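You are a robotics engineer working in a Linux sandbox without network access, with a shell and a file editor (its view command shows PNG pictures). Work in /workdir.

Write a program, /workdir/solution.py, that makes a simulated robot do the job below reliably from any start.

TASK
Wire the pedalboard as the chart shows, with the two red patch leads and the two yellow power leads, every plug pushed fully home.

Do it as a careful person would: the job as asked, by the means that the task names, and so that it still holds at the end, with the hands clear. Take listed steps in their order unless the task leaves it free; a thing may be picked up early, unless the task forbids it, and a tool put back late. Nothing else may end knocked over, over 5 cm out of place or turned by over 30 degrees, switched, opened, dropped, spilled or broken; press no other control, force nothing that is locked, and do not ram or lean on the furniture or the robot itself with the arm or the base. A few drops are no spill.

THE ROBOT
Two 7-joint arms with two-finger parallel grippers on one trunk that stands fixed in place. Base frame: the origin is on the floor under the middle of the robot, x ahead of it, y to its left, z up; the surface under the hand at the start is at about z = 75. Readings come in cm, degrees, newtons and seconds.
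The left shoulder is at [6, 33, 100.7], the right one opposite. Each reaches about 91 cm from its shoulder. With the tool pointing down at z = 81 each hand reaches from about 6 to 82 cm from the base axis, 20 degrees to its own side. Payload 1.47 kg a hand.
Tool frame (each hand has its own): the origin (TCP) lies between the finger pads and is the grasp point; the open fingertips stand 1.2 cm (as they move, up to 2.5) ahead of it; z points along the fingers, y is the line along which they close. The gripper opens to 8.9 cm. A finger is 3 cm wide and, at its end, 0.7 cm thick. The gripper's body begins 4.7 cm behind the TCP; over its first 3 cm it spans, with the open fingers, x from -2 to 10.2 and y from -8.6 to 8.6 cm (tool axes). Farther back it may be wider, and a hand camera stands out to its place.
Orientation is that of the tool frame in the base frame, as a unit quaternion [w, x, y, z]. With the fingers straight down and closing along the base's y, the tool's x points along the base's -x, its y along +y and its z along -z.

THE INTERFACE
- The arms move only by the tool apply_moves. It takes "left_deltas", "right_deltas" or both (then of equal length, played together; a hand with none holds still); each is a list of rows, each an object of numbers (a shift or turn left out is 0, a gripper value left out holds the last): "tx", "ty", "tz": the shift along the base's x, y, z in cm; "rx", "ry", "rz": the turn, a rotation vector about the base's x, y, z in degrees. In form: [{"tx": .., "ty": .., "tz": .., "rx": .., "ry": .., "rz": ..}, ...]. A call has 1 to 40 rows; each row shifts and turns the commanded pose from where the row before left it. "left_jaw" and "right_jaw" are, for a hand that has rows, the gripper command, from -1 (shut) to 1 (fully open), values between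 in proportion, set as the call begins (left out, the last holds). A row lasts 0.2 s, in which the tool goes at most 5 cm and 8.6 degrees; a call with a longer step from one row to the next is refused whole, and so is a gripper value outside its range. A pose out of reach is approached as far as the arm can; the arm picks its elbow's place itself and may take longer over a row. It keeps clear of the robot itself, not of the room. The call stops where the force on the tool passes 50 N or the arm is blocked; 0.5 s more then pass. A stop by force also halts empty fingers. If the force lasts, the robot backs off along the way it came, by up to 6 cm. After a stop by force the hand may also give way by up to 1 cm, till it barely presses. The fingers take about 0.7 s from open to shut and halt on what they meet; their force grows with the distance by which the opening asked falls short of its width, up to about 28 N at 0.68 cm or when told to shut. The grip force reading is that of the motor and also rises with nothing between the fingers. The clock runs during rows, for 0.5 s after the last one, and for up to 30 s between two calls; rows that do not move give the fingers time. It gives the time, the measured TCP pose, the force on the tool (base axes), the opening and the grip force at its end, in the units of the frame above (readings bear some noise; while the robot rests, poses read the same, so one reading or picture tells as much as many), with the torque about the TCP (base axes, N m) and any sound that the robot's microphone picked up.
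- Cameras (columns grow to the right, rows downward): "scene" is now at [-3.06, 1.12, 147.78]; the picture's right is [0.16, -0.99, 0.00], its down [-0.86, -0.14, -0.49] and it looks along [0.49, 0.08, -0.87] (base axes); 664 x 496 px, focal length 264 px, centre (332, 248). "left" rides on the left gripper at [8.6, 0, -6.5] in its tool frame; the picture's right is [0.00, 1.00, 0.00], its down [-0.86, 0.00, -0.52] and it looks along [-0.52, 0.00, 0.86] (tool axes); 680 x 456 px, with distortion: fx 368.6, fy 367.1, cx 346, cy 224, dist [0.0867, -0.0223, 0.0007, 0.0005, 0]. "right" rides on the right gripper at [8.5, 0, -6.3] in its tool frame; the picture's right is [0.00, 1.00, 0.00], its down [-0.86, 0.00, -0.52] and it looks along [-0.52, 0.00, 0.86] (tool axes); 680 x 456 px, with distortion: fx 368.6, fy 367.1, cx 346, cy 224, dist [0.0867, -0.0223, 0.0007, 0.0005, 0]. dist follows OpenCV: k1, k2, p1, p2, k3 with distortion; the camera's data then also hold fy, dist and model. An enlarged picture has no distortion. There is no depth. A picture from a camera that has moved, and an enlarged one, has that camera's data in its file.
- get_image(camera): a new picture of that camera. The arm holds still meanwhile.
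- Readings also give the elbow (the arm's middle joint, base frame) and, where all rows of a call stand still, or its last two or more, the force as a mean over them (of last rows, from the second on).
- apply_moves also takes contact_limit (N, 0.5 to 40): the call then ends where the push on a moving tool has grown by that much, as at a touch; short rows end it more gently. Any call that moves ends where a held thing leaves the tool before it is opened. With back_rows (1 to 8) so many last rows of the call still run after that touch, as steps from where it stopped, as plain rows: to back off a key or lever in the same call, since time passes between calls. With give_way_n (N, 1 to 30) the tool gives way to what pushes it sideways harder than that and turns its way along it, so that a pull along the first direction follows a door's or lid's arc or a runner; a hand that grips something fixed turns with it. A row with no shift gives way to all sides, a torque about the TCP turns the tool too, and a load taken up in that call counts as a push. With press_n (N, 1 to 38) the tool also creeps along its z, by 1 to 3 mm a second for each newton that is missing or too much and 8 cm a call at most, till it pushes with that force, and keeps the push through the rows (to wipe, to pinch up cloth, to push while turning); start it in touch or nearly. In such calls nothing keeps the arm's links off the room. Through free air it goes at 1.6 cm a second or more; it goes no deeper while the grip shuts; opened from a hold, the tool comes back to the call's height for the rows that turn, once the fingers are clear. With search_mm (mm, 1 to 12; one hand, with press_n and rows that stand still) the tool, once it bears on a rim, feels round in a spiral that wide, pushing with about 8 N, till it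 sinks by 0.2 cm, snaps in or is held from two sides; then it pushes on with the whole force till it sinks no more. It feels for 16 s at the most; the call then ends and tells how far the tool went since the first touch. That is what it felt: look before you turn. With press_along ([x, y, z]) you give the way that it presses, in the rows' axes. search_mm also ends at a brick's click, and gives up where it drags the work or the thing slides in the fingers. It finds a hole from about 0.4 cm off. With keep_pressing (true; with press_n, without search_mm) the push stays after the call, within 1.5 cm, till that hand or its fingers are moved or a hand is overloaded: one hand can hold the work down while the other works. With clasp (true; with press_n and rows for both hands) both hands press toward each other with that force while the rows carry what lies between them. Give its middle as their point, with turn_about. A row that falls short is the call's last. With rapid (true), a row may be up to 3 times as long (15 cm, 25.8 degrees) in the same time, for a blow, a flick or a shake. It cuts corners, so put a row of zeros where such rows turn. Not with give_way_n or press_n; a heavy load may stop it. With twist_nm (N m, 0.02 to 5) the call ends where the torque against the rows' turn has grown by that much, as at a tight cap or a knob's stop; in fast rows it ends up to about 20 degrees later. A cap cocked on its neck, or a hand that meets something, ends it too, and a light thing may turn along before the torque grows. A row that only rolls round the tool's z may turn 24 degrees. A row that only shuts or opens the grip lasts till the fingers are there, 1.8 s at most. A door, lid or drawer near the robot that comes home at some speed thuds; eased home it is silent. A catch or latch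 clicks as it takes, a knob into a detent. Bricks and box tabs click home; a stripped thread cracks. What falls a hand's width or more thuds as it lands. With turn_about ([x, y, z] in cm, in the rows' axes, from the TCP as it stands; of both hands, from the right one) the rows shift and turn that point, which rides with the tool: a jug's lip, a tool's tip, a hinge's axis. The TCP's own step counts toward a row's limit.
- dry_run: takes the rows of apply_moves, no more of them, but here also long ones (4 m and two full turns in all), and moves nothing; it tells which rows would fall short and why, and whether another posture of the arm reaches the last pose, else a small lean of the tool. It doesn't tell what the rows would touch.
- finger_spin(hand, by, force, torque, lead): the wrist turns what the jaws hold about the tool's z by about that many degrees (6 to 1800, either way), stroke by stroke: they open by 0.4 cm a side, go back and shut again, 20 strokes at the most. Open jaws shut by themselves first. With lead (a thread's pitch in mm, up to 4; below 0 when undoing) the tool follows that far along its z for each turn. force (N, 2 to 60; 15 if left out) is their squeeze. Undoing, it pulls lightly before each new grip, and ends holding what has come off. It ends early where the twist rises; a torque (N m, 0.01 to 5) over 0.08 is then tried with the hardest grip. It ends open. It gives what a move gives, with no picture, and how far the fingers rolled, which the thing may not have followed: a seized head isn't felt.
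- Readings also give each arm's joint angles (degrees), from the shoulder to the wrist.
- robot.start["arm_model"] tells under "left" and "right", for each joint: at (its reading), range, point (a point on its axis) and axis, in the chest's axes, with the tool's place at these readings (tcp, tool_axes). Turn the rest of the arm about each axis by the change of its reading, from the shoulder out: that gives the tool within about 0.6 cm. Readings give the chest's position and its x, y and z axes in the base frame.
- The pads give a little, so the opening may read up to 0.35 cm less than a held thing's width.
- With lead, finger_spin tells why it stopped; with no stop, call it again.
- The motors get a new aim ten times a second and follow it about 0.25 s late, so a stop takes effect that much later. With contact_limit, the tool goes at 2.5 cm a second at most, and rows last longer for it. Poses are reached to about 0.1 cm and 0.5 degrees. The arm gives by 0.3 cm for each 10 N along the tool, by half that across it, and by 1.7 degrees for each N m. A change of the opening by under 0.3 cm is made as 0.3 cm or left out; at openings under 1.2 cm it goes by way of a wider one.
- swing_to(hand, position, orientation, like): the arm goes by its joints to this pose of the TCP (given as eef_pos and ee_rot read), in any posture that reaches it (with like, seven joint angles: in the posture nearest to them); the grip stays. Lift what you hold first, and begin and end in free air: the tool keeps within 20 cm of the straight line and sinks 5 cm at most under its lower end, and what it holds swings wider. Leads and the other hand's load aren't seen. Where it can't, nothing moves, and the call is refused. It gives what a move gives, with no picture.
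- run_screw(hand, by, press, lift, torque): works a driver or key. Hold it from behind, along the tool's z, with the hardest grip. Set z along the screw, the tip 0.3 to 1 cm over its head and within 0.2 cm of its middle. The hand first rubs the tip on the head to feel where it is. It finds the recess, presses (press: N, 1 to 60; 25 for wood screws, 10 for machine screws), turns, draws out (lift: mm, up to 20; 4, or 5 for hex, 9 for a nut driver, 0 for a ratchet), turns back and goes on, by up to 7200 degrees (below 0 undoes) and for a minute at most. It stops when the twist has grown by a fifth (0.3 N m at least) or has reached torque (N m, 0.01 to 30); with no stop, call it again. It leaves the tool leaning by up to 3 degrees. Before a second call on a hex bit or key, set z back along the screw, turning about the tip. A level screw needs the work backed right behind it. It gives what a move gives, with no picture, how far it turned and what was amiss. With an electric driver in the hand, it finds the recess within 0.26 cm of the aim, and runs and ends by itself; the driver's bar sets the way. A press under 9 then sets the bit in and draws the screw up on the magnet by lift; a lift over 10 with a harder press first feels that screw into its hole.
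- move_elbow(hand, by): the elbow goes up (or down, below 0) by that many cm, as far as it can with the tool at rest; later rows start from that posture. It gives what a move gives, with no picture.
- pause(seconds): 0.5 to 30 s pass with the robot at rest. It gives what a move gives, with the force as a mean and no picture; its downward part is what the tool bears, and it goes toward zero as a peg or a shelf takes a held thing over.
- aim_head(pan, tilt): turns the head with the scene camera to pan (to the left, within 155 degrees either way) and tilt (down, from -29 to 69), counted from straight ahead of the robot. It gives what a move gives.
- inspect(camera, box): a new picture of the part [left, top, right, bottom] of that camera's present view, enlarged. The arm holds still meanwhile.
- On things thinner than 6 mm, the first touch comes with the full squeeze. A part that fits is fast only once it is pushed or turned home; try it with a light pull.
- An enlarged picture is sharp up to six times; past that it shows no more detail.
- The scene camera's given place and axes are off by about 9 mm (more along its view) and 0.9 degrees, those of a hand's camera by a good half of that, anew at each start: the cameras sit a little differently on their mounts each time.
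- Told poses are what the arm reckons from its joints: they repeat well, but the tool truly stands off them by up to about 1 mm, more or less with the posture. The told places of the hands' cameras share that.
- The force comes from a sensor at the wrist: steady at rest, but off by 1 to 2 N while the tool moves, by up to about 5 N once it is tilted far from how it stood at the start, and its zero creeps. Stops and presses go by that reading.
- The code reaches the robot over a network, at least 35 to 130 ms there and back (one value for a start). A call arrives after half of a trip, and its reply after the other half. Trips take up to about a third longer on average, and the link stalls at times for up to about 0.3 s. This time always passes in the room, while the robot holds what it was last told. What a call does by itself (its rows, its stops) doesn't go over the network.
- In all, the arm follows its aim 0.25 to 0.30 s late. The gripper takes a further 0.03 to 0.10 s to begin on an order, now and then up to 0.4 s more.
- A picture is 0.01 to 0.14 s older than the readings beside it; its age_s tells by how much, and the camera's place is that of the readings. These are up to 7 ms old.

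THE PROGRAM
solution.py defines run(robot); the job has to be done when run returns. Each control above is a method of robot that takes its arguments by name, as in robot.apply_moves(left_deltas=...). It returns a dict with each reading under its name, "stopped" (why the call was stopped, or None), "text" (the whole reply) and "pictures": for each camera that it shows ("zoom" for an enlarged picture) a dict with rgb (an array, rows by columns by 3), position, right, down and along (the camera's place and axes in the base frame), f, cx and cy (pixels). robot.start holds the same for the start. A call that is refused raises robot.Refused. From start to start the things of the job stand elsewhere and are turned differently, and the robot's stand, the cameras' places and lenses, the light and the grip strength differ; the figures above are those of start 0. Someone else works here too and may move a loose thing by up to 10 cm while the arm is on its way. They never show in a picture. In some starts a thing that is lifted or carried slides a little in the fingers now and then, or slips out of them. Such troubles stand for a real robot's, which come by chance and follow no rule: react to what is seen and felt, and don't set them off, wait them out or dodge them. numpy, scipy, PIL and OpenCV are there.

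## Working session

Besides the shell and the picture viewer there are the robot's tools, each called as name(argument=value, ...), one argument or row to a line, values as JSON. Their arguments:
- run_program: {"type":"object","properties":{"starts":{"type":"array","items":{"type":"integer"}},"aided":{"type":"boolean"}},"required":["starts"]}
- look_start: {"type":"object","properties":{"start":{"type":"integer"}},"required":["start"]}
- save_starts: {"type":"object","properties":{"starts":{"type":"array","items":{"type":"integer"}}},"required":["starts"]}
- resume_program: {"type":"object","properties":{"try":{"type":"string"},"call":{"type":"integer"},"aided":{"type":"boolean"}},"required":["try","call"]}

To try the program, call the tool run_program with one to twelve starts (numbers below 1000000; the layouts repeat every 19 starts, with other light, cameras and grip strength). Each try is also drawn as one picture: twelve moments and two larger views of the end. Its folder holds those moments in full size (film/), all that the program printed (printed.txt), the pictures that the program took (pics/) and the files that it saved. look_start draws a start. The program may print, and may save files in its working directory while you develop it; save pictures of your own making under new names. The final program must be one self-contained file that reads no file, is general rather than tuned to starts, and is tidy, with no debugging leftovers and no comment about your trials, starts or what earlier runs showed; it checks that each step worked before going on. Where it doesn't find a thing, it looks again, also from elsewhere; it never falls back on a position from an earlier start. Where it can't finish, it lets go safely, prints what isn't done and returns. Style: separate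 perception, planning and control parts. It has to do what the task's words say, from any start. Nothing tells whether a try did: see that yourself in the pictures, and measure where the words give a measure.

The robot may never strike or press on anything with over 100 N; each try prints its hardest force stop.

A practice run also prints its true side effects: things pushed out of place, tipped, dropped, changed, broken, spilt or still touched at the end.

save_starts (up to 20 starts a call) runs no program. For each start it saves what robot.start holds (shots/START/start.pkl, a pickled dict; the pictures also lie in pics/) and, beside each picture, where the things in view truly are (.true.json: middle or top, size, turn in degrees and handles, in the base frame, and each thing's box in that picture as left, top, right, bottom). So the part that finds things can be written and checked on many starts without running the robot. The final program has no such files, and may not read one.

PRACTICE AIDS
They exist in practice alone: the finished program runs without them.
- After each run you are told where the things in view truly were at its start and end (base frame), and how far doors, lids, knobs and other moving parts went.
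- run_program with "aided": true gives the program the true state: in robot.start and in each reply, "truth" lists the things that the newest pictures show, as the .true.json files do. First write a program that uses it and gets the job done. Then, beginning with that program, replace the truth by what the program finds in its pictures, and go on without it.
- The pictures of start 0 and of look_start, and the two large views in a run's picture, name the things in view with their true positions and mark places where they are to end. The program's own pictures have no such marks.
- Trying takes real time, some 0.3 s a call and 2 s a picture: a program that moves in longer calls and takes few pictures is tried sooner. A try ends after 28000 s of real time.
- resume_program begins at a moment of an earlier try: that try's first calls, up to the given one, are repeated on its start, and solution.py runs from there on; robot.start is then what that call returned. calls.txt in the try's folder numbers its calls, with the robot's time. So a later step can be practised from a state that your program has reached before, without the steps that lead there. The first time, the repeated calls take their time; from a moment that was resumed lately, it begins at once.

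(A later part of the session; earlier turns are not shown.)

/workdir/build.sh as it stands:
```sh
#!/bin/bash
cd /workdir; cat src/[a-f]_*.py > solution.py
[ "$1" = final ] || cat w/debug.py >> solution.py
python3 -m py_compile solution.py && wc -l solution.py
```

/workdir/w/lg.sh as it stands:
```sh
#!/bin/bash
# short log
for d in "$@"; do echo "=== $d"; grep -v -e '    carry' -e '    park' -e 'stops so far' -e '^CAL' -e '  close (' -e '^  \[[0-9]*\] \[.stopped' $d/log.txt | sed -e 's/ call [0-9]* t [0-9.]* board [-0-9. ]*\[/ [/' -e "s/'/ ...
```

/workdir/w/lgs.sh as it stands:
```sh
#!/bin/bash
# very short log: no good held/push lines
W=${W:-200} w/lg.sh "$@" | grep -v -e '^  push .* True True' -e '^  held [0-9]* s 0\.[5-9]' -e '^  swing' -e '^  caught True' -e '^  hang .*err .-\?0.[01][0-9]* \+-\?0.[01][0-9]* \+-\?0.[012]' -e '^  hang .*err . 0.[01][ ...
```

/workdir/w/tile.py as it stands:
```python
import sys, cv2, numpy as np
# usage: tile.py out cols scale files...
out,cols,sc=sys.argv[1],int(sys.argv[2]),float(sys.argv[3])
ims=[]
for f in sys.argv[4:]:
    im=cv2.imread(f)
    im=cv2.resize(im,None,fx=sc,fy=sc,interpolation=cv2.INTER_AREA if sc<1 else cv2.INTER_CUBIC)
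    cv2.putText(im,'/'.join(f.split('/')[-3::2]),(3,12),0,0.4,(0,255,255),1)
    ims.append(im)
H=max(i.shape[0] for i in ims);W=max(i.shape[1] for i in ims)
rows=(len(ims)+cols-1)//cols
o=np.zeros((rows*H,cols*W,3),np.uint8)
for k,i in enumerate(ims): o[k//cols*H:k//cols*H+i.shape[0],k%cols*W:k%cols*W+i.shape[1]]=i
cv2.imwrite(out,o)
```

```bash
cd /workdir; W=170 w/lgs.sh runs/041_* | grep -v '^SURVEY [12] ' | sed 's/r:([^ ]*, //g'; ls runs/041_*/took*; python3 w/tile.py /tmp/a.jpg 4 0.5 runs/041_start274/sv0{2,3,4}.jpg runs/041_*/took*.jpg
```

```text
=== runs/041_start266
  TROUBLE 42 stopped in row 10 (right hand): TOUCH
SURVEY 3 [y:(19.8,22.7,-86)-(17.0,22.6,-99), y:(22.8,5.8,94)-(20.3,5.7,105)]
STEP y (20.3,5.7,105) right 109/2.4 AHEAD-6.0 -> delay DC+supply 12V HANG w193 @(18.7,5.5)  c24.2
  hang 1 [ 0.22 -0.04 -0.02] err [-0.2   0.03  0.24] ax [ 0.02 -0.03] true [ 0.43 -0.1  -0.26] 2 0.6s
SURVEY 4 [Y1, y:(17.0,22.6,-99)-(19.8,22.7,-86)]
STEP y (17.0,22.6,-99) left -95/2.1 -> chorus DC+supply 9V HANG w-202 @(18.2,13.5)  c26.5
  hang 4 [ 0.03  0.42 -0.01] err [ 0.   -0.03  0.05] ax [0.   0.04] true [ 0.03  0.5  -0.06] 2 0.7s
SURVEY 5 [Y2, Y1]
END real 672 s
=== runs/041_start274
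  TROUBLE 41 stopped in row 11 (left hand): TOUCH
  [79] [heard: thud, thud]
SURVEY 3 [y:(22.2,15.1,-121)-(20.5,14.2,-138)]
HANDVIEW 4 [y:(20.5,14.1,-139)-(22.2,15.1,-121)]
HANDVIEW 5 [y:(20.4,14.2,-136)-(22.1,15.2,-120)]
STEP y (20.5,14.2,-138) left -137/2.4 AHEAD-6.0 -> delay DC+supply 12V HANG w-197 @(19.1,-5.0)  c21.6
SURVEY 6 [Y1]
HANDVIEW 7 [Y1]
HANDVIEW 8 [Y1]
SURVEY 9 [Y1]
HANDVIEW 10 [Y1]
HANDVIEW 11 [Y1]
SURVEY 12 [Y1]
HANDVIEW 13 [Y1]
HANDVIEW 14 [Y1]
SURVEY 15 [Y1]
HANDVIEW 16 [Y1]
HANDVIEW 17 [Y1]
END real 725 s
=== runs/041_start275
  TROUBLE 42 stopped in row 12 (left hand): TOUCH
SURVEY 3 [y:(16.1,-13.6,112)-(14.0,-13.3,127), y:(20.1,15.7,-66)-(18.7,16.5,-77)]
STEP y (14.0,-13.3,127) right 126/2.4 AHEAD-8.0 -> delay DC+supply 12V HANG w208 @(19.0,-1.7)  c21.8
  TROUBLE 107 stopped in row 9 (left hand): the held thing left the tool
  REHANG right [0.0, 0.96]
SURVEY 4 [Y1, y:(18.7,16.5,-78)-(20.1,15.7,-66)]
STEP y (18.7,16.5,-78) left -78/2.4 AHEAD-8.0 -> chorus DC+supply 9V HANG w-197 @(19.1,6.3)  c27.1
SURVEY 5 [Y2, Y1]
END real 691 s
=== runs/041_start277
  TROUBLE 44 stopped in row 10 (right hand): TOUCH
  TROUBLE 59 stopped in row 14 (left hand): TOUCH
SURVEY 3 [y:(13.8,22.1,-104)-(11.0,20.6,-108), y:(22.6,3.1,60)-(21.3,2.1,69)]
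STEP y (21.3,2.1,69) right 75/2.4 AHEAD-8.0 -> delay DC+supply 12V HANG w189 @(18.1,8.3)  c24.2
SURVEY 4 [Y1, y:(13.8,22.1,-104)-(11.0,20.6,-108)]
STEP y (13.8,22.1,-104) left -98/2.1 -> TOW (16.0,22.3)    c36.2
SURVEY 5 [Y1, y:(11.0,20.6,-108)-(15.8,22.8,-108)]
STEP y (15.8,22.8,-108) left -102/2.4 -> TOW (17.9,23.0)    c37.5
SURVEY 6 [Y1, y:(11.0,20.6,-109)-(17.7,23.7,-113)]
STEP y (17.7,23.7,-113) right -107/2.4 -> chorus DC+supply 9V HANG w174 @(18.1,8.3)  c38.6
SURVEY 7 [Y2, Y1]
END real 738 s
runs/041_start266/took1.jpg
runs/041_start274/took1.jpg
runs/041_start275/took1.jpg
runs/041_start275/took2.jpg
runs/041_start277/took1.jpg
```

View /tmp/a.jpg

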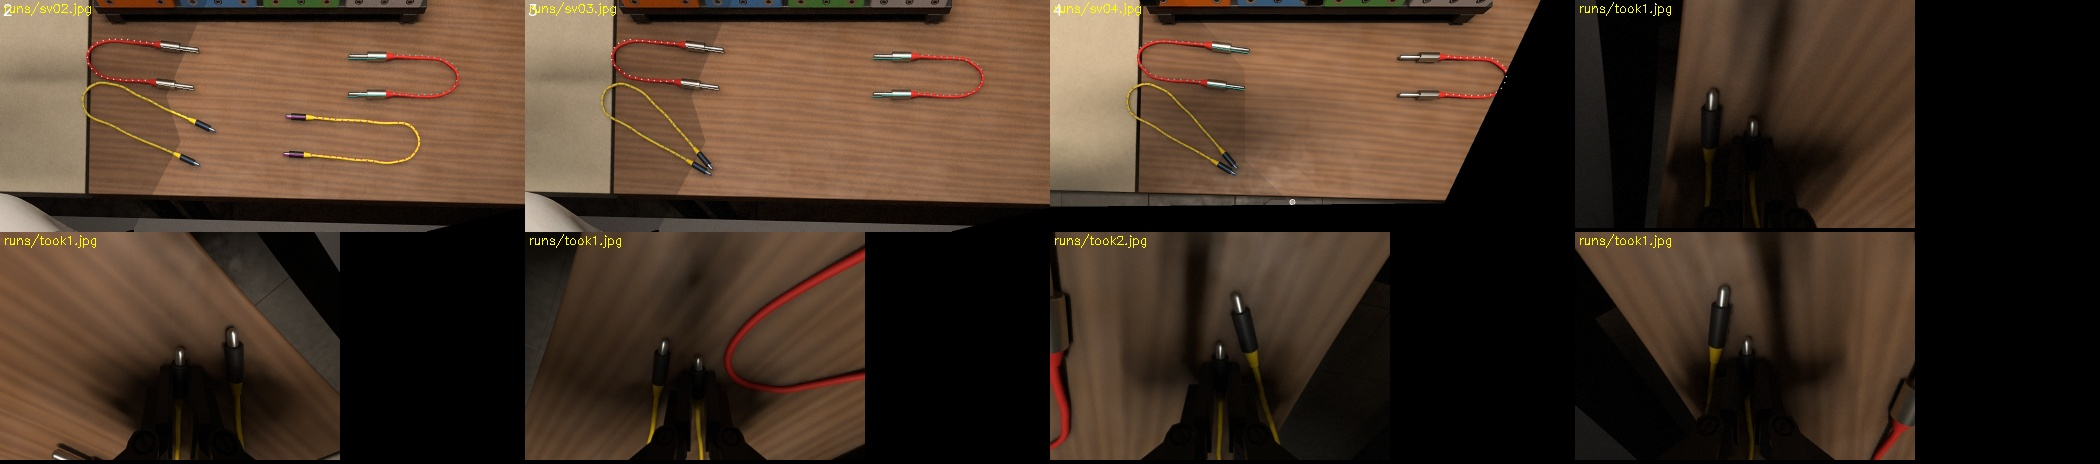

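```bash
cd /workdir && ./build.sh && cp -r src w/src_042 && cat > w/sum.sh <<'E'
#!/bin/bash
# one line a run, and its troubles
for d in "$@"; do echo "== $d $(grep -c '^STEP' $d/log.txt) steps $(W=400 w/lg.sh $d | grep '^SURVEY' | tail -1 | cut -c1-90) $(cat $d/printed.txt)"
grep -e TROUBLE -e REFUSED -e 'False' -e PUTDOWN -e REHANG -e 'dry:' -e thud -e 'held [0-9]* s 0\.[0-3]' -e 'held [0-9]* s -' -e 'since the first' $d/log.txt | grep -v 'TROUBLE 4[0-9] ' | sed 's/the force on the tool changed.*/TOUCH/; s/; the commanded.*//' | cut -c1-130; done
E
chmod +x w/sum.sh
```

```text
2291 solution.py
```

run_program(
  starts=[278,279,280,281,282,283,284,286,287,288,289,295],
  aided=true,
)

```text
start 278: the program ran to its end; ended at 758 s after 361 calls; force stops 0; side effects: none; picture: runs/042_start278/film.png
truly, at the start (base frame, cm): red patch lead middle [52.0, 30.3, 75.4]; jack plug middle [55.5, 21.3, 75.7], turned -177.0 degrees; jack plug middle [49.5, 20.9, 75.7], turned -177.0 degrees; red patch lead middle [51.7, -5.9, 75.5]; jack plug middle [49.8, 3.6, 75.7], turned -6.0 degrees; jack plug middle [56.0, 2.8, 75.7], turned -7.0 degrees; yellow power lead middle [38.8, 37.0, 75.2]; power plug middle [47.5, 29.0, 75.5], turned -147.0 degrees; power plug middle [42.5, 25.7, 75.5], turned -147.0 degrees; yellow power lead middle [47.4, 1.8, 75.2]; power plug middle [45.0, 13.4, 75.5], turned -3.0 degrees; power plug middle [51.0, 13.1, 75.5], turned -3.0 degrees; pedalboard middle [65.3, 9.2, 79.7], turned -89.0 degrees
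truly, at the end (base frame, cm): red patch lead middle [50.2, 20.1, 79.0]; jack plug middle [58.4, 19.1, 80.4], turned -89.0 degrees; jack plug middle [58.3, 23.8, 80.4], turned -88.0 degrees; red patch lead middle [49.5, 9.1, 79.6]; jack plug middle [58.6, 11.5, 80.4], turned -89.0 degrees; jack plug middle [58.7, 6.6, 80.4], turned -88.0 degrees; yellow power lead middle [50.4, 0.8, 77.8]; power plug middle [57.8, 15.2, 80.4], turned -89.0 degrees; power plug middle [58.4, -13.4, 80.4], turned -89.0 degrees; yellow power lead middle [47.9, -3.2, 77.0]; power plug middle [58.1, 2.8, 80.4], turned -89.0 degrees; power plug middle [58.3, -9.6, 80.4], turned -89.0 degrees; purple key switch middle [55.7, -32.8, 76.5], turned -180.0 degrees; keypad case middle [60.9, -51.0, 76.7], turned -90.0 degrees; blue key switch middle [59.9, -37.2, 76.5], turned 0.0 degrees

start 279: the program ran to its end; ended at 894 s after 419 calls; force stops 0; side effects: none; picture: runs/042_start279/film.png
truly, at the start (base frame, cm): red patch lead middle [50.2, 15.0, 75.4]; jack plug middle [56.7, 7.9, 75.7], turned -155.0 degrees; jack plug middle [51.3, 5.4, 75.7], turned -155.0 degrees; red patch lead middle [51.2, -26.3, 75.4]; jack plug middle [50.9, -16.6, 75.7], turned -16.0 degrees; jack plug middle [56.6, -18.3, 75.7], turned -16.0 degrees; yellow power lead middle [40.4, 17.3, 75.2]; power plug middle [45.8, 6.8, 75.5], turned -167.0 degrees; power plug middle [40.0, 5.4, 75.5], turned -167.0 degrees; yellow power lead middle [48.6, -16.6, 75.2]; power plug middle [47.9, -6.8, 75.5], turned 14.0 degrees; power plug middle [53.7, -5.3, 75.5], turned 14.0 degrees; pedalboard middle [68.2, -9.9, 79.7], turned -89.0 degrees; purple key switch middle [55.7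, -52.8, 76.5], turned -180.0 degrees
truly, at the end (base frame, cm): red patch lead middle [52.1, 2.0, 79.5]; jack plug middle [61.1, 4.7, 80.4], turned -89.0 degrees; jack plug middle [61.2, -0.1, 80.4], turned -88.0 degrees; red patch lead middle [53.2, -9.1, 79.0]; jack plug middle [61.5, -12.4, 80.4], turned -89.0 degrees; jack plug middle [61.4, -7.7, 80.4], turned -88.0 degrees; yellow power lead middle [50.9, -22.5, 76.9]; power plug middle [60.9, -16.3, 80.4], turned -89.0 degrees; power plug middle [61.2, -28.7, 80.4], turned -89.0 degrees; yellow power lead middle [54.0, -18.8, 78.7]; power plug middle [61.3, -32.5, 80.4], turned 91.0 degrees; power plug middle [60.6, -3.9, 80.4], turned 92.0 degrees; purple key switch middle [55.7, -52.8, 76.5], turned -180.0 degrees; blue key switch middle [59.9, -57.2, 76.5], turned 0.0 degrees; switch rack middle [59.9, -55.0, 75.5], turned -90.0 degrees

start 280: the program ran to its end; ended at 735 s after 351 calls; force stops 0; side effects: none; picture: runs/042_start280/film.png
truly, at the start (base frame, cm): red patch lead middle [57.6, 33.2, 75.4]; jack plug middle [57.5, 23.6, 75.7], turned 161.0 degrees; jack plug middle [51.8, 25.5, 75.7], turned 161.0 degrees; red patch lead middle [54.8, -5.2, 75.5]; jack plug middle [52.1, 4.1, 75.7], turned -2.0 degrees; jack plug middle [58.0, 3.9, 75.7], turned -1.0 degrees; yellow power lead middle [47.6, 28.7, 75.2]; power plug middle [47.5, 16.9, 75.5], turned 165.0 degrees; power plug middle [41.7, 18.4, 75.5], turned 165.0 degrees; yellow power lead middle [52.7, -16.0, 75.2]; power plug middle [47.1, -5.6, 75.5], turned 14.0 degrees; power plug middle [52.9, -4.2, 75.5], turned 14.0 degrees; purple key switch middle [55.7, -32.8, 76.5], turned -180.0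 degrees; pedalboard middle [66.9, 10.6, 79.7], turned -90.0 degrees; orange key switch middle [64.1, -32.8, 76.5], turned -90.0 degrees; switch rack middle [59.9, -35.0, 75.5], turned -90.0 degrees
truly, at the end (base frame, cm): red patch lead middle [52.0, 21.8, 79.1]; jack plug middle [60.3, 20.6, 80.4], turned -91.0 degrees; jack plug middle [60.3, 25.4, 80.4], turned -90.0 degrees; red patch lead middle [51.0, 10.8, 79.5]; jack plug middle [60.1, 13.0, 80.4], turned -90.0 degrees; jack plug middle [60.2, 8.2, 80.4], turned -90.0 degrees; yellow power lead middle [51.6, 2.6, 78.0]; power plug middle [59.5, 16.8, 80.4], turned -90.0 degrees; power plug middle [59.5, -11.8, 80.4], turned -90.0 degrees; yellow power lead middle [49.1, -1.9, 77.1]; power plug middle [59.4, 4.4, 80.4], turned -90.0 degrees; power plug middle [59.5, -8.0, 80.4], turned -90.0 degrees; purple key switch middle [55.7, -32.8, 76.5], turned -180.0 degrees; keypad case middle [60.9, -51.0, 76.7], turned -90.0 degrees; blue key switch middle [59.9, -37.2, 76.5], turned 0.0 degrees

start 281: the program ran to its end; ended at 725 s after 342 calls; force stops 0; side effects: none; picture: runs/042_start281/film.png
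truly, at the start (base frame, cm): red patch lead middle [45.2, 20.3, 75.4]; jack plug middle [50.9, 12.5, 75.7], turned -162.0 degrees; jack plug middle [45.2, 10.6, 75.7], turned -162.0 degrees; red patch lead middle [50.7, -14.2, 75.4]; jack plug middle [45.4, -6.1, 75.7], turned 15.0 degrees; jack plug middle [51.2, -4.5, 75.7], turned 15.0 degrees; yellow power lead middle [33.5, 23.7, 75.2]; power plug middle [40.1, 14.0, 75.5], turned -160.0 degrees; power plug middle [34.5, 11.9, 75.5], turned -160.0 degrees; yellow power lead middle [38.5, -24.4, 75.2]; power plug middle [35.7, -12.9, 75.5], turned -1.0 degrees; power plug middle [41.7, -13.1, 75.5], turned -1.0 degrees; purple key switch middle [50.7, -42.8, 76.5], turned -180.0 degrees; pedalboard middle [61.7, 1.6, 79.7], turned -87.0 degrees; orange key switch middle [59.1, -42.8, 76.5], turned -90.0 degrees; switch rack middle [54.9, -45.0, 75.5], turned -90.0 degrees
truly, at the end (base frame, cm): red patch lead middle [46.3, 12.1, 79.1]; jack plug middle [54.5, 11.3, 80.4], turned -88.0 degrees; jack plug middle [54.4, 16.1, 80.4], turned -87.0 degrees; red patch lead middle [45.9, 1.0, 79.6]; jack plug middle [54.9, 3.7, 80.4], turned -88.0 degrees; jack plug middle [55.1, -1.1, 80.4], turned -87.0 degrees; yellow power lead middle [46.7, -7.0, 78.0]; power plug middle [54.0, 7.5, 80.4], turned -87.0 degrees; power plug middle [55.3, -21.1, 80.4], turned -88.0 degrees; yellow power lead middle [44.5, -11.4, 77.1]; power plug middle [54.6, -4.9, 80.4], turned -87.0 degrees; power plug middle [55.1, -17.3, 80.4], turned -88.0 degrees; purple key switch middle [50.7, -42.8, 76.5], turned -180.0 degrees; blue key switch middle [54.9, -47.2, 76.5], turned 0.0 degrees; switch rack middle [54.9, -45.0,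 75.5], turned -90.0 degrees; keypad case middle [55.9, -61.0, 76.7], turned -90.0 degrees

start 282: the program ran to its end; ended at 778 s after 356 calls; force stops 0; side effects: none; picture: runs/042_start282/film.png
truly, at the start (base frame, cm): red patch lead middle [49.1, 6.2, 75.4]; jack plug middle [52.7, -2.8, 75.7], turned -176.0 degrees; jack plug middle [46.7, -3.2, 75.7], turned -176.0 degrees; red patch lead middle [50.1, -29.1, 75.4]; jack plug middle [45.1, -20.9, 75.7], turned 13.0 degrees; jack plug middle [51.0, -19.5, 75.7], turned 13.0 degrees; yellow power lead middle [37.2, 16.7, 75.2]; power plug middle [40.0, 5.2, 75.5], turned 179.0 degrees; power plug middle [34.0, 5.4, 75.5], turned 179.0 degrees; yellow power lead middle [39.8, -23.0, 75.2]; power plug middle [39.7, -11.5, 75.5], turned -8.0 degrees; power plug middle [45.7, -12.4, 75.5], turned -8.0 degrees; pedalboard middle [63.1, -9.4, 79.7], turned -92.0 degrees
truly, at the end (base frame, cm): red patch lead middle [48.5, 2.5, 79.1]; jack plug middle [56.8, 0.9, 80.4], turned -93.0 degrees; jack plug middle [56.9, 5.6, 80.4], turned -92.0 degrees; red patch lead middle [47.2, -8.8, 79.4]; jack plug middle [56.4, -6.7, 80.4], turned -92.0 degrees; jack plug middle [56.3, -11.5, 80.4], turned -92.0 degrees; yellow power lead middle [47.6, -16.8, 77.8]; power plug middle [55.9, -2.9, 80.4], turned -92.0 degrees; power plug middle [54.8, -31.5, 80.4], turned -92.0 degrees; yellow power lead middle [45.1, -20.2, 77.0]; power plug middle [55.5, -15.3, 80.4], turned -92.0 degrees; power plug middle [55.0, -27.7, 80.4], turned -92.0 degrees; purple key switch middle [50.7, -52.8, 76.5], turned -180.0 degrees; blue key switch middle [54.9, -57.2, 76.5], turned 0.0 degrees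; switch rack middle [54.9, -55.0, 75.5], turned -90.0 degrees; orange key switch middle [59.1, -52.8, 76.5], turned -90.0 degrees

start 283: the program ran to its end; ended at 738 s after 350 calls; force stops 0; side effects: none; picture: runs/042_start283/film.png
truly, at the start (base frame, cm): red patch lead middle [43.7, 20.7, 75.4]; jack plug middle [46.8, 11.6, 75.7], turned -179.0 degrees; jack plug middle [40.8, 11.5, 75.7], turned -179.0 degrees; red patch lead middle [42.2, -14.4, 75.4]; jack plug middle [39.9, -5.0, 75.7], turned -4.0 degrees; jack plug middle [45.9, -5.5, 75.7], turned -4.0 degrees; yellow power lead middle [30.1, 17.8, 75.2]; power plug middle [34.1, 6.7, 75.5], turned -175.0 degrees; power plug middle [28.1, 6.2, 75.5], turned -175.0 degrees; yellow power lead middle [31.3, -14.4, 75.2]; power plug middle [27.5, -3.2, 75.5], turned 4.0 degrees; power plug middle [33.5, -2.8, 75.5], turned 4.0 degrees; pedalboard middle [57.5, -2.6, 79.7], turned -93.0 degrees; purple key switch middle [45.7, -42.8, 76.5], turned -180.0 degrees
truly, at the end (base frame, cm): red patch lead middle [42.3, 10.5, 79.5]; jack plug middle [51.6, 12.6, 80.4], turned -93.0 degrees; jack plug middle [51.4, 7.8, 80.4], turned -93.0 degrees; red patch lead middle [41.7, -1.7, 79.5]; jack plug middle [51.0, 0.2, 80.4], turned -93.0 degrees; jack plug middle [50.7, -4.6, 80.4], turned -93.0 degrees; yellow power lead middle [41.8, -9.8, 78.0]; power plug middle [50.4, 4.0, 80.4], turned -92.0 degrees; power plug middle [49.0, -24.6, 80.4], turned -93.0 degrees; yellow power lead middle [39.2, -13.9, 77.1]; power plug middle [49.8, -8.4, 80.4], turned -93.0 degrees; power plug middle [49.1, -20.8, 80.4], turned -93.0 degrees; purple key switch middle [45.7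, -42.8, 76.5], turned -180.0 degrees; blue key switch middle [49.9, -47.2, 76.5], turned 0.0 degrees; switch rack middle [49.9, -45.0, 75.5], turned -90.0 degrees; orange key switch middle [54.1, -42.8, 76.5], turned -90.0 degrees

start 284: the program ran to its end; ended at 748 s after 366 calls; force stops 0; side effects: none; picture: runs/042_start284/film.png
truly, at the start (base frame, cm): red patch lead middle [47.2, 23.9, 75.4]; jack plug middle [47.7, 14.3, 75.7], turned 165.0 degrees; jack plug middle [41.9, 15.8, 75.7], turned 165.0 degrees; red patch lead middle [48.7, -5.7, 75.4]; jack plug middle [41.9, 1.2, 75.7], turned 26.0 degrees; jack plug middle [47.3, 3.9, 75.7], turned 26.0 degrees; yellow power lead middle [33.7, 20.0, 75.2]; power plug middle [36.8, 8.6, 75.5], turned -180.0 degrees; power plug middle [30.8, 8.6, 75.5], turned -180.0 degrees; yellow power lead middle [34.7, -21.1, 75.2]; power plug middle [30.5, -10.0, 75.5], turned 6.0 degrees; power plug middle [36.5, -9.4, 75.5], turned 6.0 degrees; pedalboard middle [58.0, 4.1, 79.7], turned -88.0 degrees; purple key switch middle [45.7, -42.8, 76.5], turned -180.0 degrees
truly, at the end (base frame, cm): red patch lead middle [42.6, 14.9, 79.0]; jack plug middle [51.0, 13.8, 80.4], turned -88.0 degrees; jack plug middle [50.8, 18.6, 80.4], turned -87.0 degrees; red patch lead middle [42.1, 3.6, 79.5]; jack plug middle [51.2, 6.2, 80.4], turned -88.0 degrees; jack plug middle [51.3, 1.4, 80.4], turned -88.0 degrees; yellow power lead middle [43.0, -4.4, 78.0]; power plug middle [50.4, 10.0, 80.4], turned -88.0 degrees; power plug middle [51.4, -18.6, 80.4], turned -88.0 degrees; yellow power lead middle [40.6, -8.9, 77.1]; power plug middle [50.8, -2.4, 80.4], turned -88.0 degrees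; power plug middle [51.2, -14.8, 80.4], turned -88.0 degrees; purple key switch middle [45.7, -42.8, 76.5], turned -180.0 degrees; blue key switch middle [49.9, -47.2, 76.5], turned 0.0 degrees; switch rack middle [49.9, -45.0, 75.5], turned -90.0 degrees; orange key switch middle [54.1, -42.8, 76.5], turned -90.0 degrees

start 286: the program ran to its end; ended at 783 s after 367 calls; force stops 0; side effects: none; picture: runs/042_start286/film.png
truly, at the start (base frame, cm): red patch lead middle [52.5, 12.6, 75.4]; jack plug middle [53.3, 2.9, 75.7], turned 167.0 degrees; jack plug middle [47.5, 4.3, 75.7], turned 167.0 degrees; red patch lead middle [52.2, -27.6, 75.4]; jack plug middle [45.9, -20.2, 75.7], turned 22.0 degrees; jack plug middle [51.4, -18.0, 75.7], turned 23.0 degrees; yellow power lead middle [46.5, 0.1, 75.2]; power plug middle [53.1, -10.4, 75.5], turned 176.0 degrees; power plug middle [47.1, -10.0, 75.5], turned 176.0 degrees; yellow power lead middle [37.1, -23.8, 75.2]; power plug middle [35.2, -12.1, 75.5], turned -6.0 degrees; power plug middle [41.2, -12.7, 75.5], turned -6.0 degrees; pedalboard middle [63.8, -7.7, 79.7], turned -91.0 degrees; purple key switch middle [50.7, -52.8, 76.5], turned -180.0 degrees
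truly, at the end (base frame, cm): red patch lead middle [48.2, 4.9, 79.6]; jack plug middle [57.4, 7.2, 80.4], turned -91.0 degrees; jack plug middle [57.3, 2.4, 80.4], turned -91.0 degrees; red patch lead middle [48.9, -6.3, 79.0]; jack plug middle [57.1, -10.0, 80.4], turned -92.0 degrees; jack plug middle [57.2, -5.2, 80.4], turned -91.0 degrees; yellow power lead middle [48.6, -15.9, 78.0]; power plug middle [56.5, -1.4, 80.4], turned -91.0 degrees; power plug middle [55.9, -30.0, 80.4], turned -91.0 degrees; yellow power lead middle [45.6, -19.7, 77.4]; power plug middle [56.2, -13.8, 80.4], turned -92.0 degrees; power plug middle [56.0, -26.2, 80.4], turned -91.0 degrees; purple key switch middle [50.7, -52.8, 76.5], turned -180.0 degrees; blue key switch middle [54.9, -57.2, 76.5], turned 0.0 degrees; switch rack middle [54.9, -55.0, 75.5], turned -90.0 degrees; orange key switch middle [59.1, -52.8, 76.5], turned -90.0 degrees

start 287: the program ran to its end; ended at 745 s after 341 calls; force stops 0; side effects: none; picture: runs/042_start287/film.png
truly, at the start (base frame, cm): red patch lead middle [41.2, 9.7, 75.4]; jack plug middle [42.3, 0.1, 75.7], turned 169.0 degrees; jack plug middle [36.4, 1.3, 75.7], turned 169.0 degrees; red patch lead middle [42.3, -23.0, 75.4]; jack plug middle [36.8, -15.0, 75.7], turned 16.0 degrees; jack plug middle [42.6, -13.4, 75.7], turned 16.0 degrees; yellow power lead middle [27.5, 1.1, 75.2]; power plug middle [28.6, -10.3, 75.5], turned 177.0 degrees; power plug middle [22.6, -10.0, 75.5], turned 177.0 degrees; yellow power lead middle [26.9, -12.3, 75.3]; power plug middle [23.4, -0.8, 75.5], turned -2.0 degrees; power plug middle [29.4, -1.0, 75.5], turned -2.0 degrees; pedalboard middle [53.7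, -2.6, 79.7], turned -89.0 degrees; wiring chart middle [75.8, 2.8, 88.3], turned -98.0 degrees
truly, at the end (base frame, cm): red patch lead middle [37.6, 9.4, 79.5]; jack plug middle [46.7, 12.0, 80.4], turned -89.0 degrees; jack plug middle [46.8, 7.2, 80.4], turned -89.0 degrees; red patch lead middle [38.8, -1.7, 79.1]; jack plug middle [47.1, -5.2, 80.4], turned -89.0 degrees; jack plug middle [47.0, -0.4, 80.4], turned -88.0 degrees; yellow power lead middle [39.0, -10.9, 77.4]; power plug middle [46.2, 3.4, 80.4], turned -89.0 degrees; power plug middle [46.8, -25.2, 80.4], turned -89.0 degrees; yellow power lead middle [36.2, -15.5, 77.2]; power plug middle [46.4, -9.0, 80.4], turned -89.0 degrees; power plug middle [46.7, -21.4, 80.4], turned -88.0 degrees; purple key switch middle [40.7, -47.8, 76.5], turned -180.0 degrees; blue key switch middle [44.9, -52.2, 76.5], turned 0.0 degrees; switch rack middle [44.9, -50.0, 75.5], turned -90.0 degrees; orange key switch middle [49.1, -47.8, 76.5], turned -90.0 degrees

start 288: the program ran to its end; ended at 818 s after 390 calls; force stops 0; side effects: none; picture: runs/042_start288/film.png
truly, at the start (base frame, cm): red patch lead middle [47.0, 34.4, 75.4]; jack plug middle [48.3, 24.8, 75.7], turned 169.0 degrees; jack plug middle [42.4, 25.9, 75.7], turned 169.0 degrees; red patch lead middle [41.4, -11.2, 75.4]; jack plug middle [41.2, -1.5, 75.7], turned -17.0 degrees; jack plug middle [46.9, -3.3, 75.7], turned -17.0 degrees; yellow power lead middle [31.6, 26.7, 75.2]; power plug middle [37.6, 16.5, 75.5], turned -165.0 degrees; power plug middle [31.8, 14.9, 75.5], turned -165.0 degrees; yellow power lead middle [40.4, 5.6, 75.2]; power plug middle [41.9, 17.1, 75.5], turned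 -17.0 degrees; power plug middle [47.6, 15.3, 75.5], turned -17.0 degrees; pedalboard middle [58.4, 13.8, 79.7], turned -89.0 degrees; purple key switch middle [45.7, -32.8, 76.5], turned -180.0 degrees; orange key switch middle [54.1, -32.8, 76.5], turned -90.0 degrees; wiring chart middle [76.9, 7.2, 88.3], turned -91.0 degrees
truly, at the end (base frame, cm): red patch lead middle [42.4, 26.0, 79.5]; jack plug middle [51.5, 28.6, 80.4], turned -90.0 degrees; jack plug middle [51.6, 23.7, 80.4], turned -89.0 degrees; red patch lead middle [43.5, 14.8, 79.0]; jack plug middle [51.7, 11.4, 80.4], turned -90.0 degrees; jack plug middle [51.7, 16.1, 80.4], turned -89.0 degrees; yellow power lead middle [43.1, 5.4, 78.4]; power plug middle [50.9, 19.9, 80.4], turned -89.0 degrees; power plug middle [51.2, -8.7, 80.4], turned -89.0 degrees; yellow power lead middle [40.8, 2.3, 77.2]; power plug middle [51.0, 7.5, 80.4], turned -89.0 degrees; power plug middle [51.2, -4.9, 80.4], turned -89.0 degrees; keypad case middle [50.9, -51.0, 76.7], turned -90.0 degrees; purple key switch middle [45.7, -32.8, 76.5], turned -180.0 degrees; blue key switch middle [49.9, -37.2, 76.5], turned 0.0 degrees; switch rack middle [49.9, -35.0, 75.5], turned -90.0 degrees

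start 289: the program ran to its end; ended at 770 s after 354 calls; force stops 0; side effects: none; picture: runs/042_start289/film.png
truly, at the start (base frame, cm): red patch lead middle [41.7, 21.5, 75.4]; jack plug middle [45.3, 12.5, 75.7], turned -176.0 degrees; jack plug middle [39.3, 12.1, 75.7], turned -176.0 degrees; red patch lead middle [42.8, -19.0, 75.4]; jack plug middle [39.2, -10.0, 75.7], turned 3.0 degrees; jack plug middle [45.3, -9.7, 75.7], turned 3.0 degrees; yellow power lead middle [31.4, 16.6, 75.2]; power plug middle [35.7, 5.5, 75.5], turned -173.0 degrees; power plug middle [29.7, 4.9, 75.5], turned -173.0 degrees; yellow power lead middle [41.8, -7.2, 75.2]; power plug middle [39.8, 4.4, 75.5], turned -5.0 degrees; power plug middle [45.8, 3.9, 75.5], turned -5.0 degrees; pedalboard middle [56.6, -1.5, 79.7], turned -94.0 degrees; purple key switch middle [45.7, -42.8, 76.5], turned -180.0 degrees; orange key switch middle [54.1, -42.8, 76.5], turned -90.0 degrees; switch rack middle [49.9, -45.0, 75.5], turned -90.0 degrees
truly, at the end (base frame, cm): red patch lead middle [41.6, 11.8, 79.5]; jack plug middle [50.9, 13.7, 80.4], turned -94.0 degrees; jack plug middle [50.5, 8.9, 80.4], turned -94.0 degrees; red patch lead middle [42.0, 0.7, 78.9]; jack plug middle [49.7, -3.5, 80.4], turned -94.0 degrees; jack plug middle [50.1, 1.3, 80.4], turned -93.0 degrees; yellow power lead middle [40.5, -8.7, 78.5]; power plug middle [49.5, 5.1, 80.4], turned -94.0 degrees; power plug middle [47.7, -23.4, 80.4], turned -94.0 degrees; yellow power lead middle [38.1, -12.3, 77.1]; power plug middle [48.7, -7.2, 80.4], turned -94.0 degrees; power plug middle [48.0, -19.6, 80.4], turned -94.0 degrees; purple key switch middle [45.7,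 -42.8, 76.5], turned -180.0 degrees; blue key switch middle [49.9, -47.2, 76.5], turned 0.0 degrees; switch rack middle [49.9, -45.0, 75.5], turned -90.0 degrees; orange key switch middle [54.1, -42.8, 76.5], turned -90.0 degrees

start 295: the program ran to its end; ended at 811 s after 394 calls; force stops 0; side effects: none; picture: runs/042_start295/film.png
truly, at the start (base frame, cm): red patch lead middle [46.5, 34.8, 75.4]; jack plug middle [50.0, 25.8, 75.7], turned -177.0 degrees; jack plug middle [44.1, 25.4, 75.7], turned -177.0 degrees; red patch lead middle [48.3, -5.8, 75.4]; jack plug middle [44.5, 3.1, 75.7], turned 5.0 degrees; jack plug middle [50.5, 3.6, 75.7], turned 5.0 degrees; yellow power lead middle [49.0, 24.8, 75.2]; power plug middle [47.4, 13.1, 75.5], turned 157.0 degrees; power plug middle [41.9, 15.4, 75.5], turned 157.0 degrees; yellow power lead middle [38.6, -4.8, 75.2]; power plug middle [35.3, 6.5, 75.5], turned 1.0 degrees; power plug middle [41.3, 6.7, 75.5], turned 1.0 degrees; purple key switch middle [50.7, -32.8, 76.5], turned -180.0 degrees; orange key switch middle [59.1, -32.8, 76.5], turned -90.0 degrees; pedalboard middle [62.7, 13.4, 79.7], turned -86.0 degrees; switch rack middle [54.9, -35.0, 75.5], turned -90.0 degrees
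truly, at the end (base frame, cm): red patch lead middle [46.2, 24.8, 79.5]; jack plug middle [55.1, 27.8, 80.4], turned -87.0 degrees; jack plug middle [55.4, 23.0, 80.4], turned -86.0 degrees; red patch lead middle [46.9, 12.4, 79.3]; jack plug middle [55.8, 15.4, 80.4], turned -87.0 degrees; jack plug middle [56.2, 10.6, 80.4], turned -86.0 degrees; yellow power lead middle [49.3, 4.4, 79.4]; power plug middle [56.7, -9.4, 80.4], turned -86.0 degrees; power plug middle [54.9, 19.2, 80.4], turned -86.0 degrees; yellow power lead middle [45.6, 0.0, 77.4]; power plug middle [55.7, 6.8, 80.4], turned -87.0 degrees; power plug middle [56.5, -5.6, 80.4], turned -86.0 degrees; purple key switch middle [50.7, -32.8, 76.5], turned -180.0 degrees; keypad case middle [55.9, -51.0, 76.7], turned -90.0 degrees; blue key switch middle [54.9, -37.2, 76.5], turned 0.0 degrees; switch rack middle [54.9, -35.0, 75.5], turned -90.0 degrees
```

```bash
cd /workdir && w/sum.sh runs/042_* 2>&1 | head -120; wc -l src/*.py; awk 'length>100' src/*.py; cat build.sh
```

```text
== runs/042_start278 7 steps SURVEY 9 [R1 R2 Y2, Y1] 
== runs/042_start279 10 steps SURVEY 16 [R1 R2 Y2, Y1] 
  TROUBLE 322 stopped in row 14 (right hand): TOUCH
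== runs/042_start280 6 steps SURVEY 8 [R1 R2 Y2, Y1] 
  dry: right hand would fall short: row 11, 12 (row 11: the arm is stretched; short by 2.3 cm and 35.0 degrees; another posture of
== runs/042_start281 6 steps SURVEY 8 [R1 R2 Y2, Y1] 
== runs/042_start282 7 steps SURVEY 9 [R1 R2 Y2, Y1] 
== runs/042_start283 6 steps SURVEY 8 [R1 R2 Y2, Y1] 
== runs/042_start284 7 steps SURVEY 9 [R1 R2 Y2, Y1] 
  TROUBLE 181 stopped in row 5 (left hand): the held thing left the tool
  PUTDOWN ['left'] [0.0]
== runs/042_start286 7 steps SURVEY 9 [R1 R2 Y2, Y1] 
== runs/042_start287 6 steps SURVEY 8 [R1 R2 Y2, Y1] 
== runs/042_start288 8 steps SURVEY 10 [R1 R2 Y2, Y1] 
== runs/042_start289 7 steps SURVEY 9 [R1 R2 Y2, Y1] 
== runs/042_start295 9 steps SURVEY 11 [R1 R2 Y2, Y1] 
  TROUBLE 60 stopped in row 3 (left hand): the held thing left the tool
  PUTDOWN ['left'] [0.0]
  TROUBLE 176 stopped in row 5 (right hand): the held thing left the tool
  PUTDOWN ['right'] [0.0]
   233 src/a_geometry.py
   170 src/b_board.py
    60 src/c_chart.py
   460 src/d_leads.py
   676 src/e_plan.py
   580 src/f_control.py
  2179 total
#!/bin/bash
cd /workdir; cat src/[a-f]_*.py > solution.py
[ "$1" = final ] || cat w/debug.py >> solution.py
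python3 -m py_compile solution.py && wc -l solution.py
```

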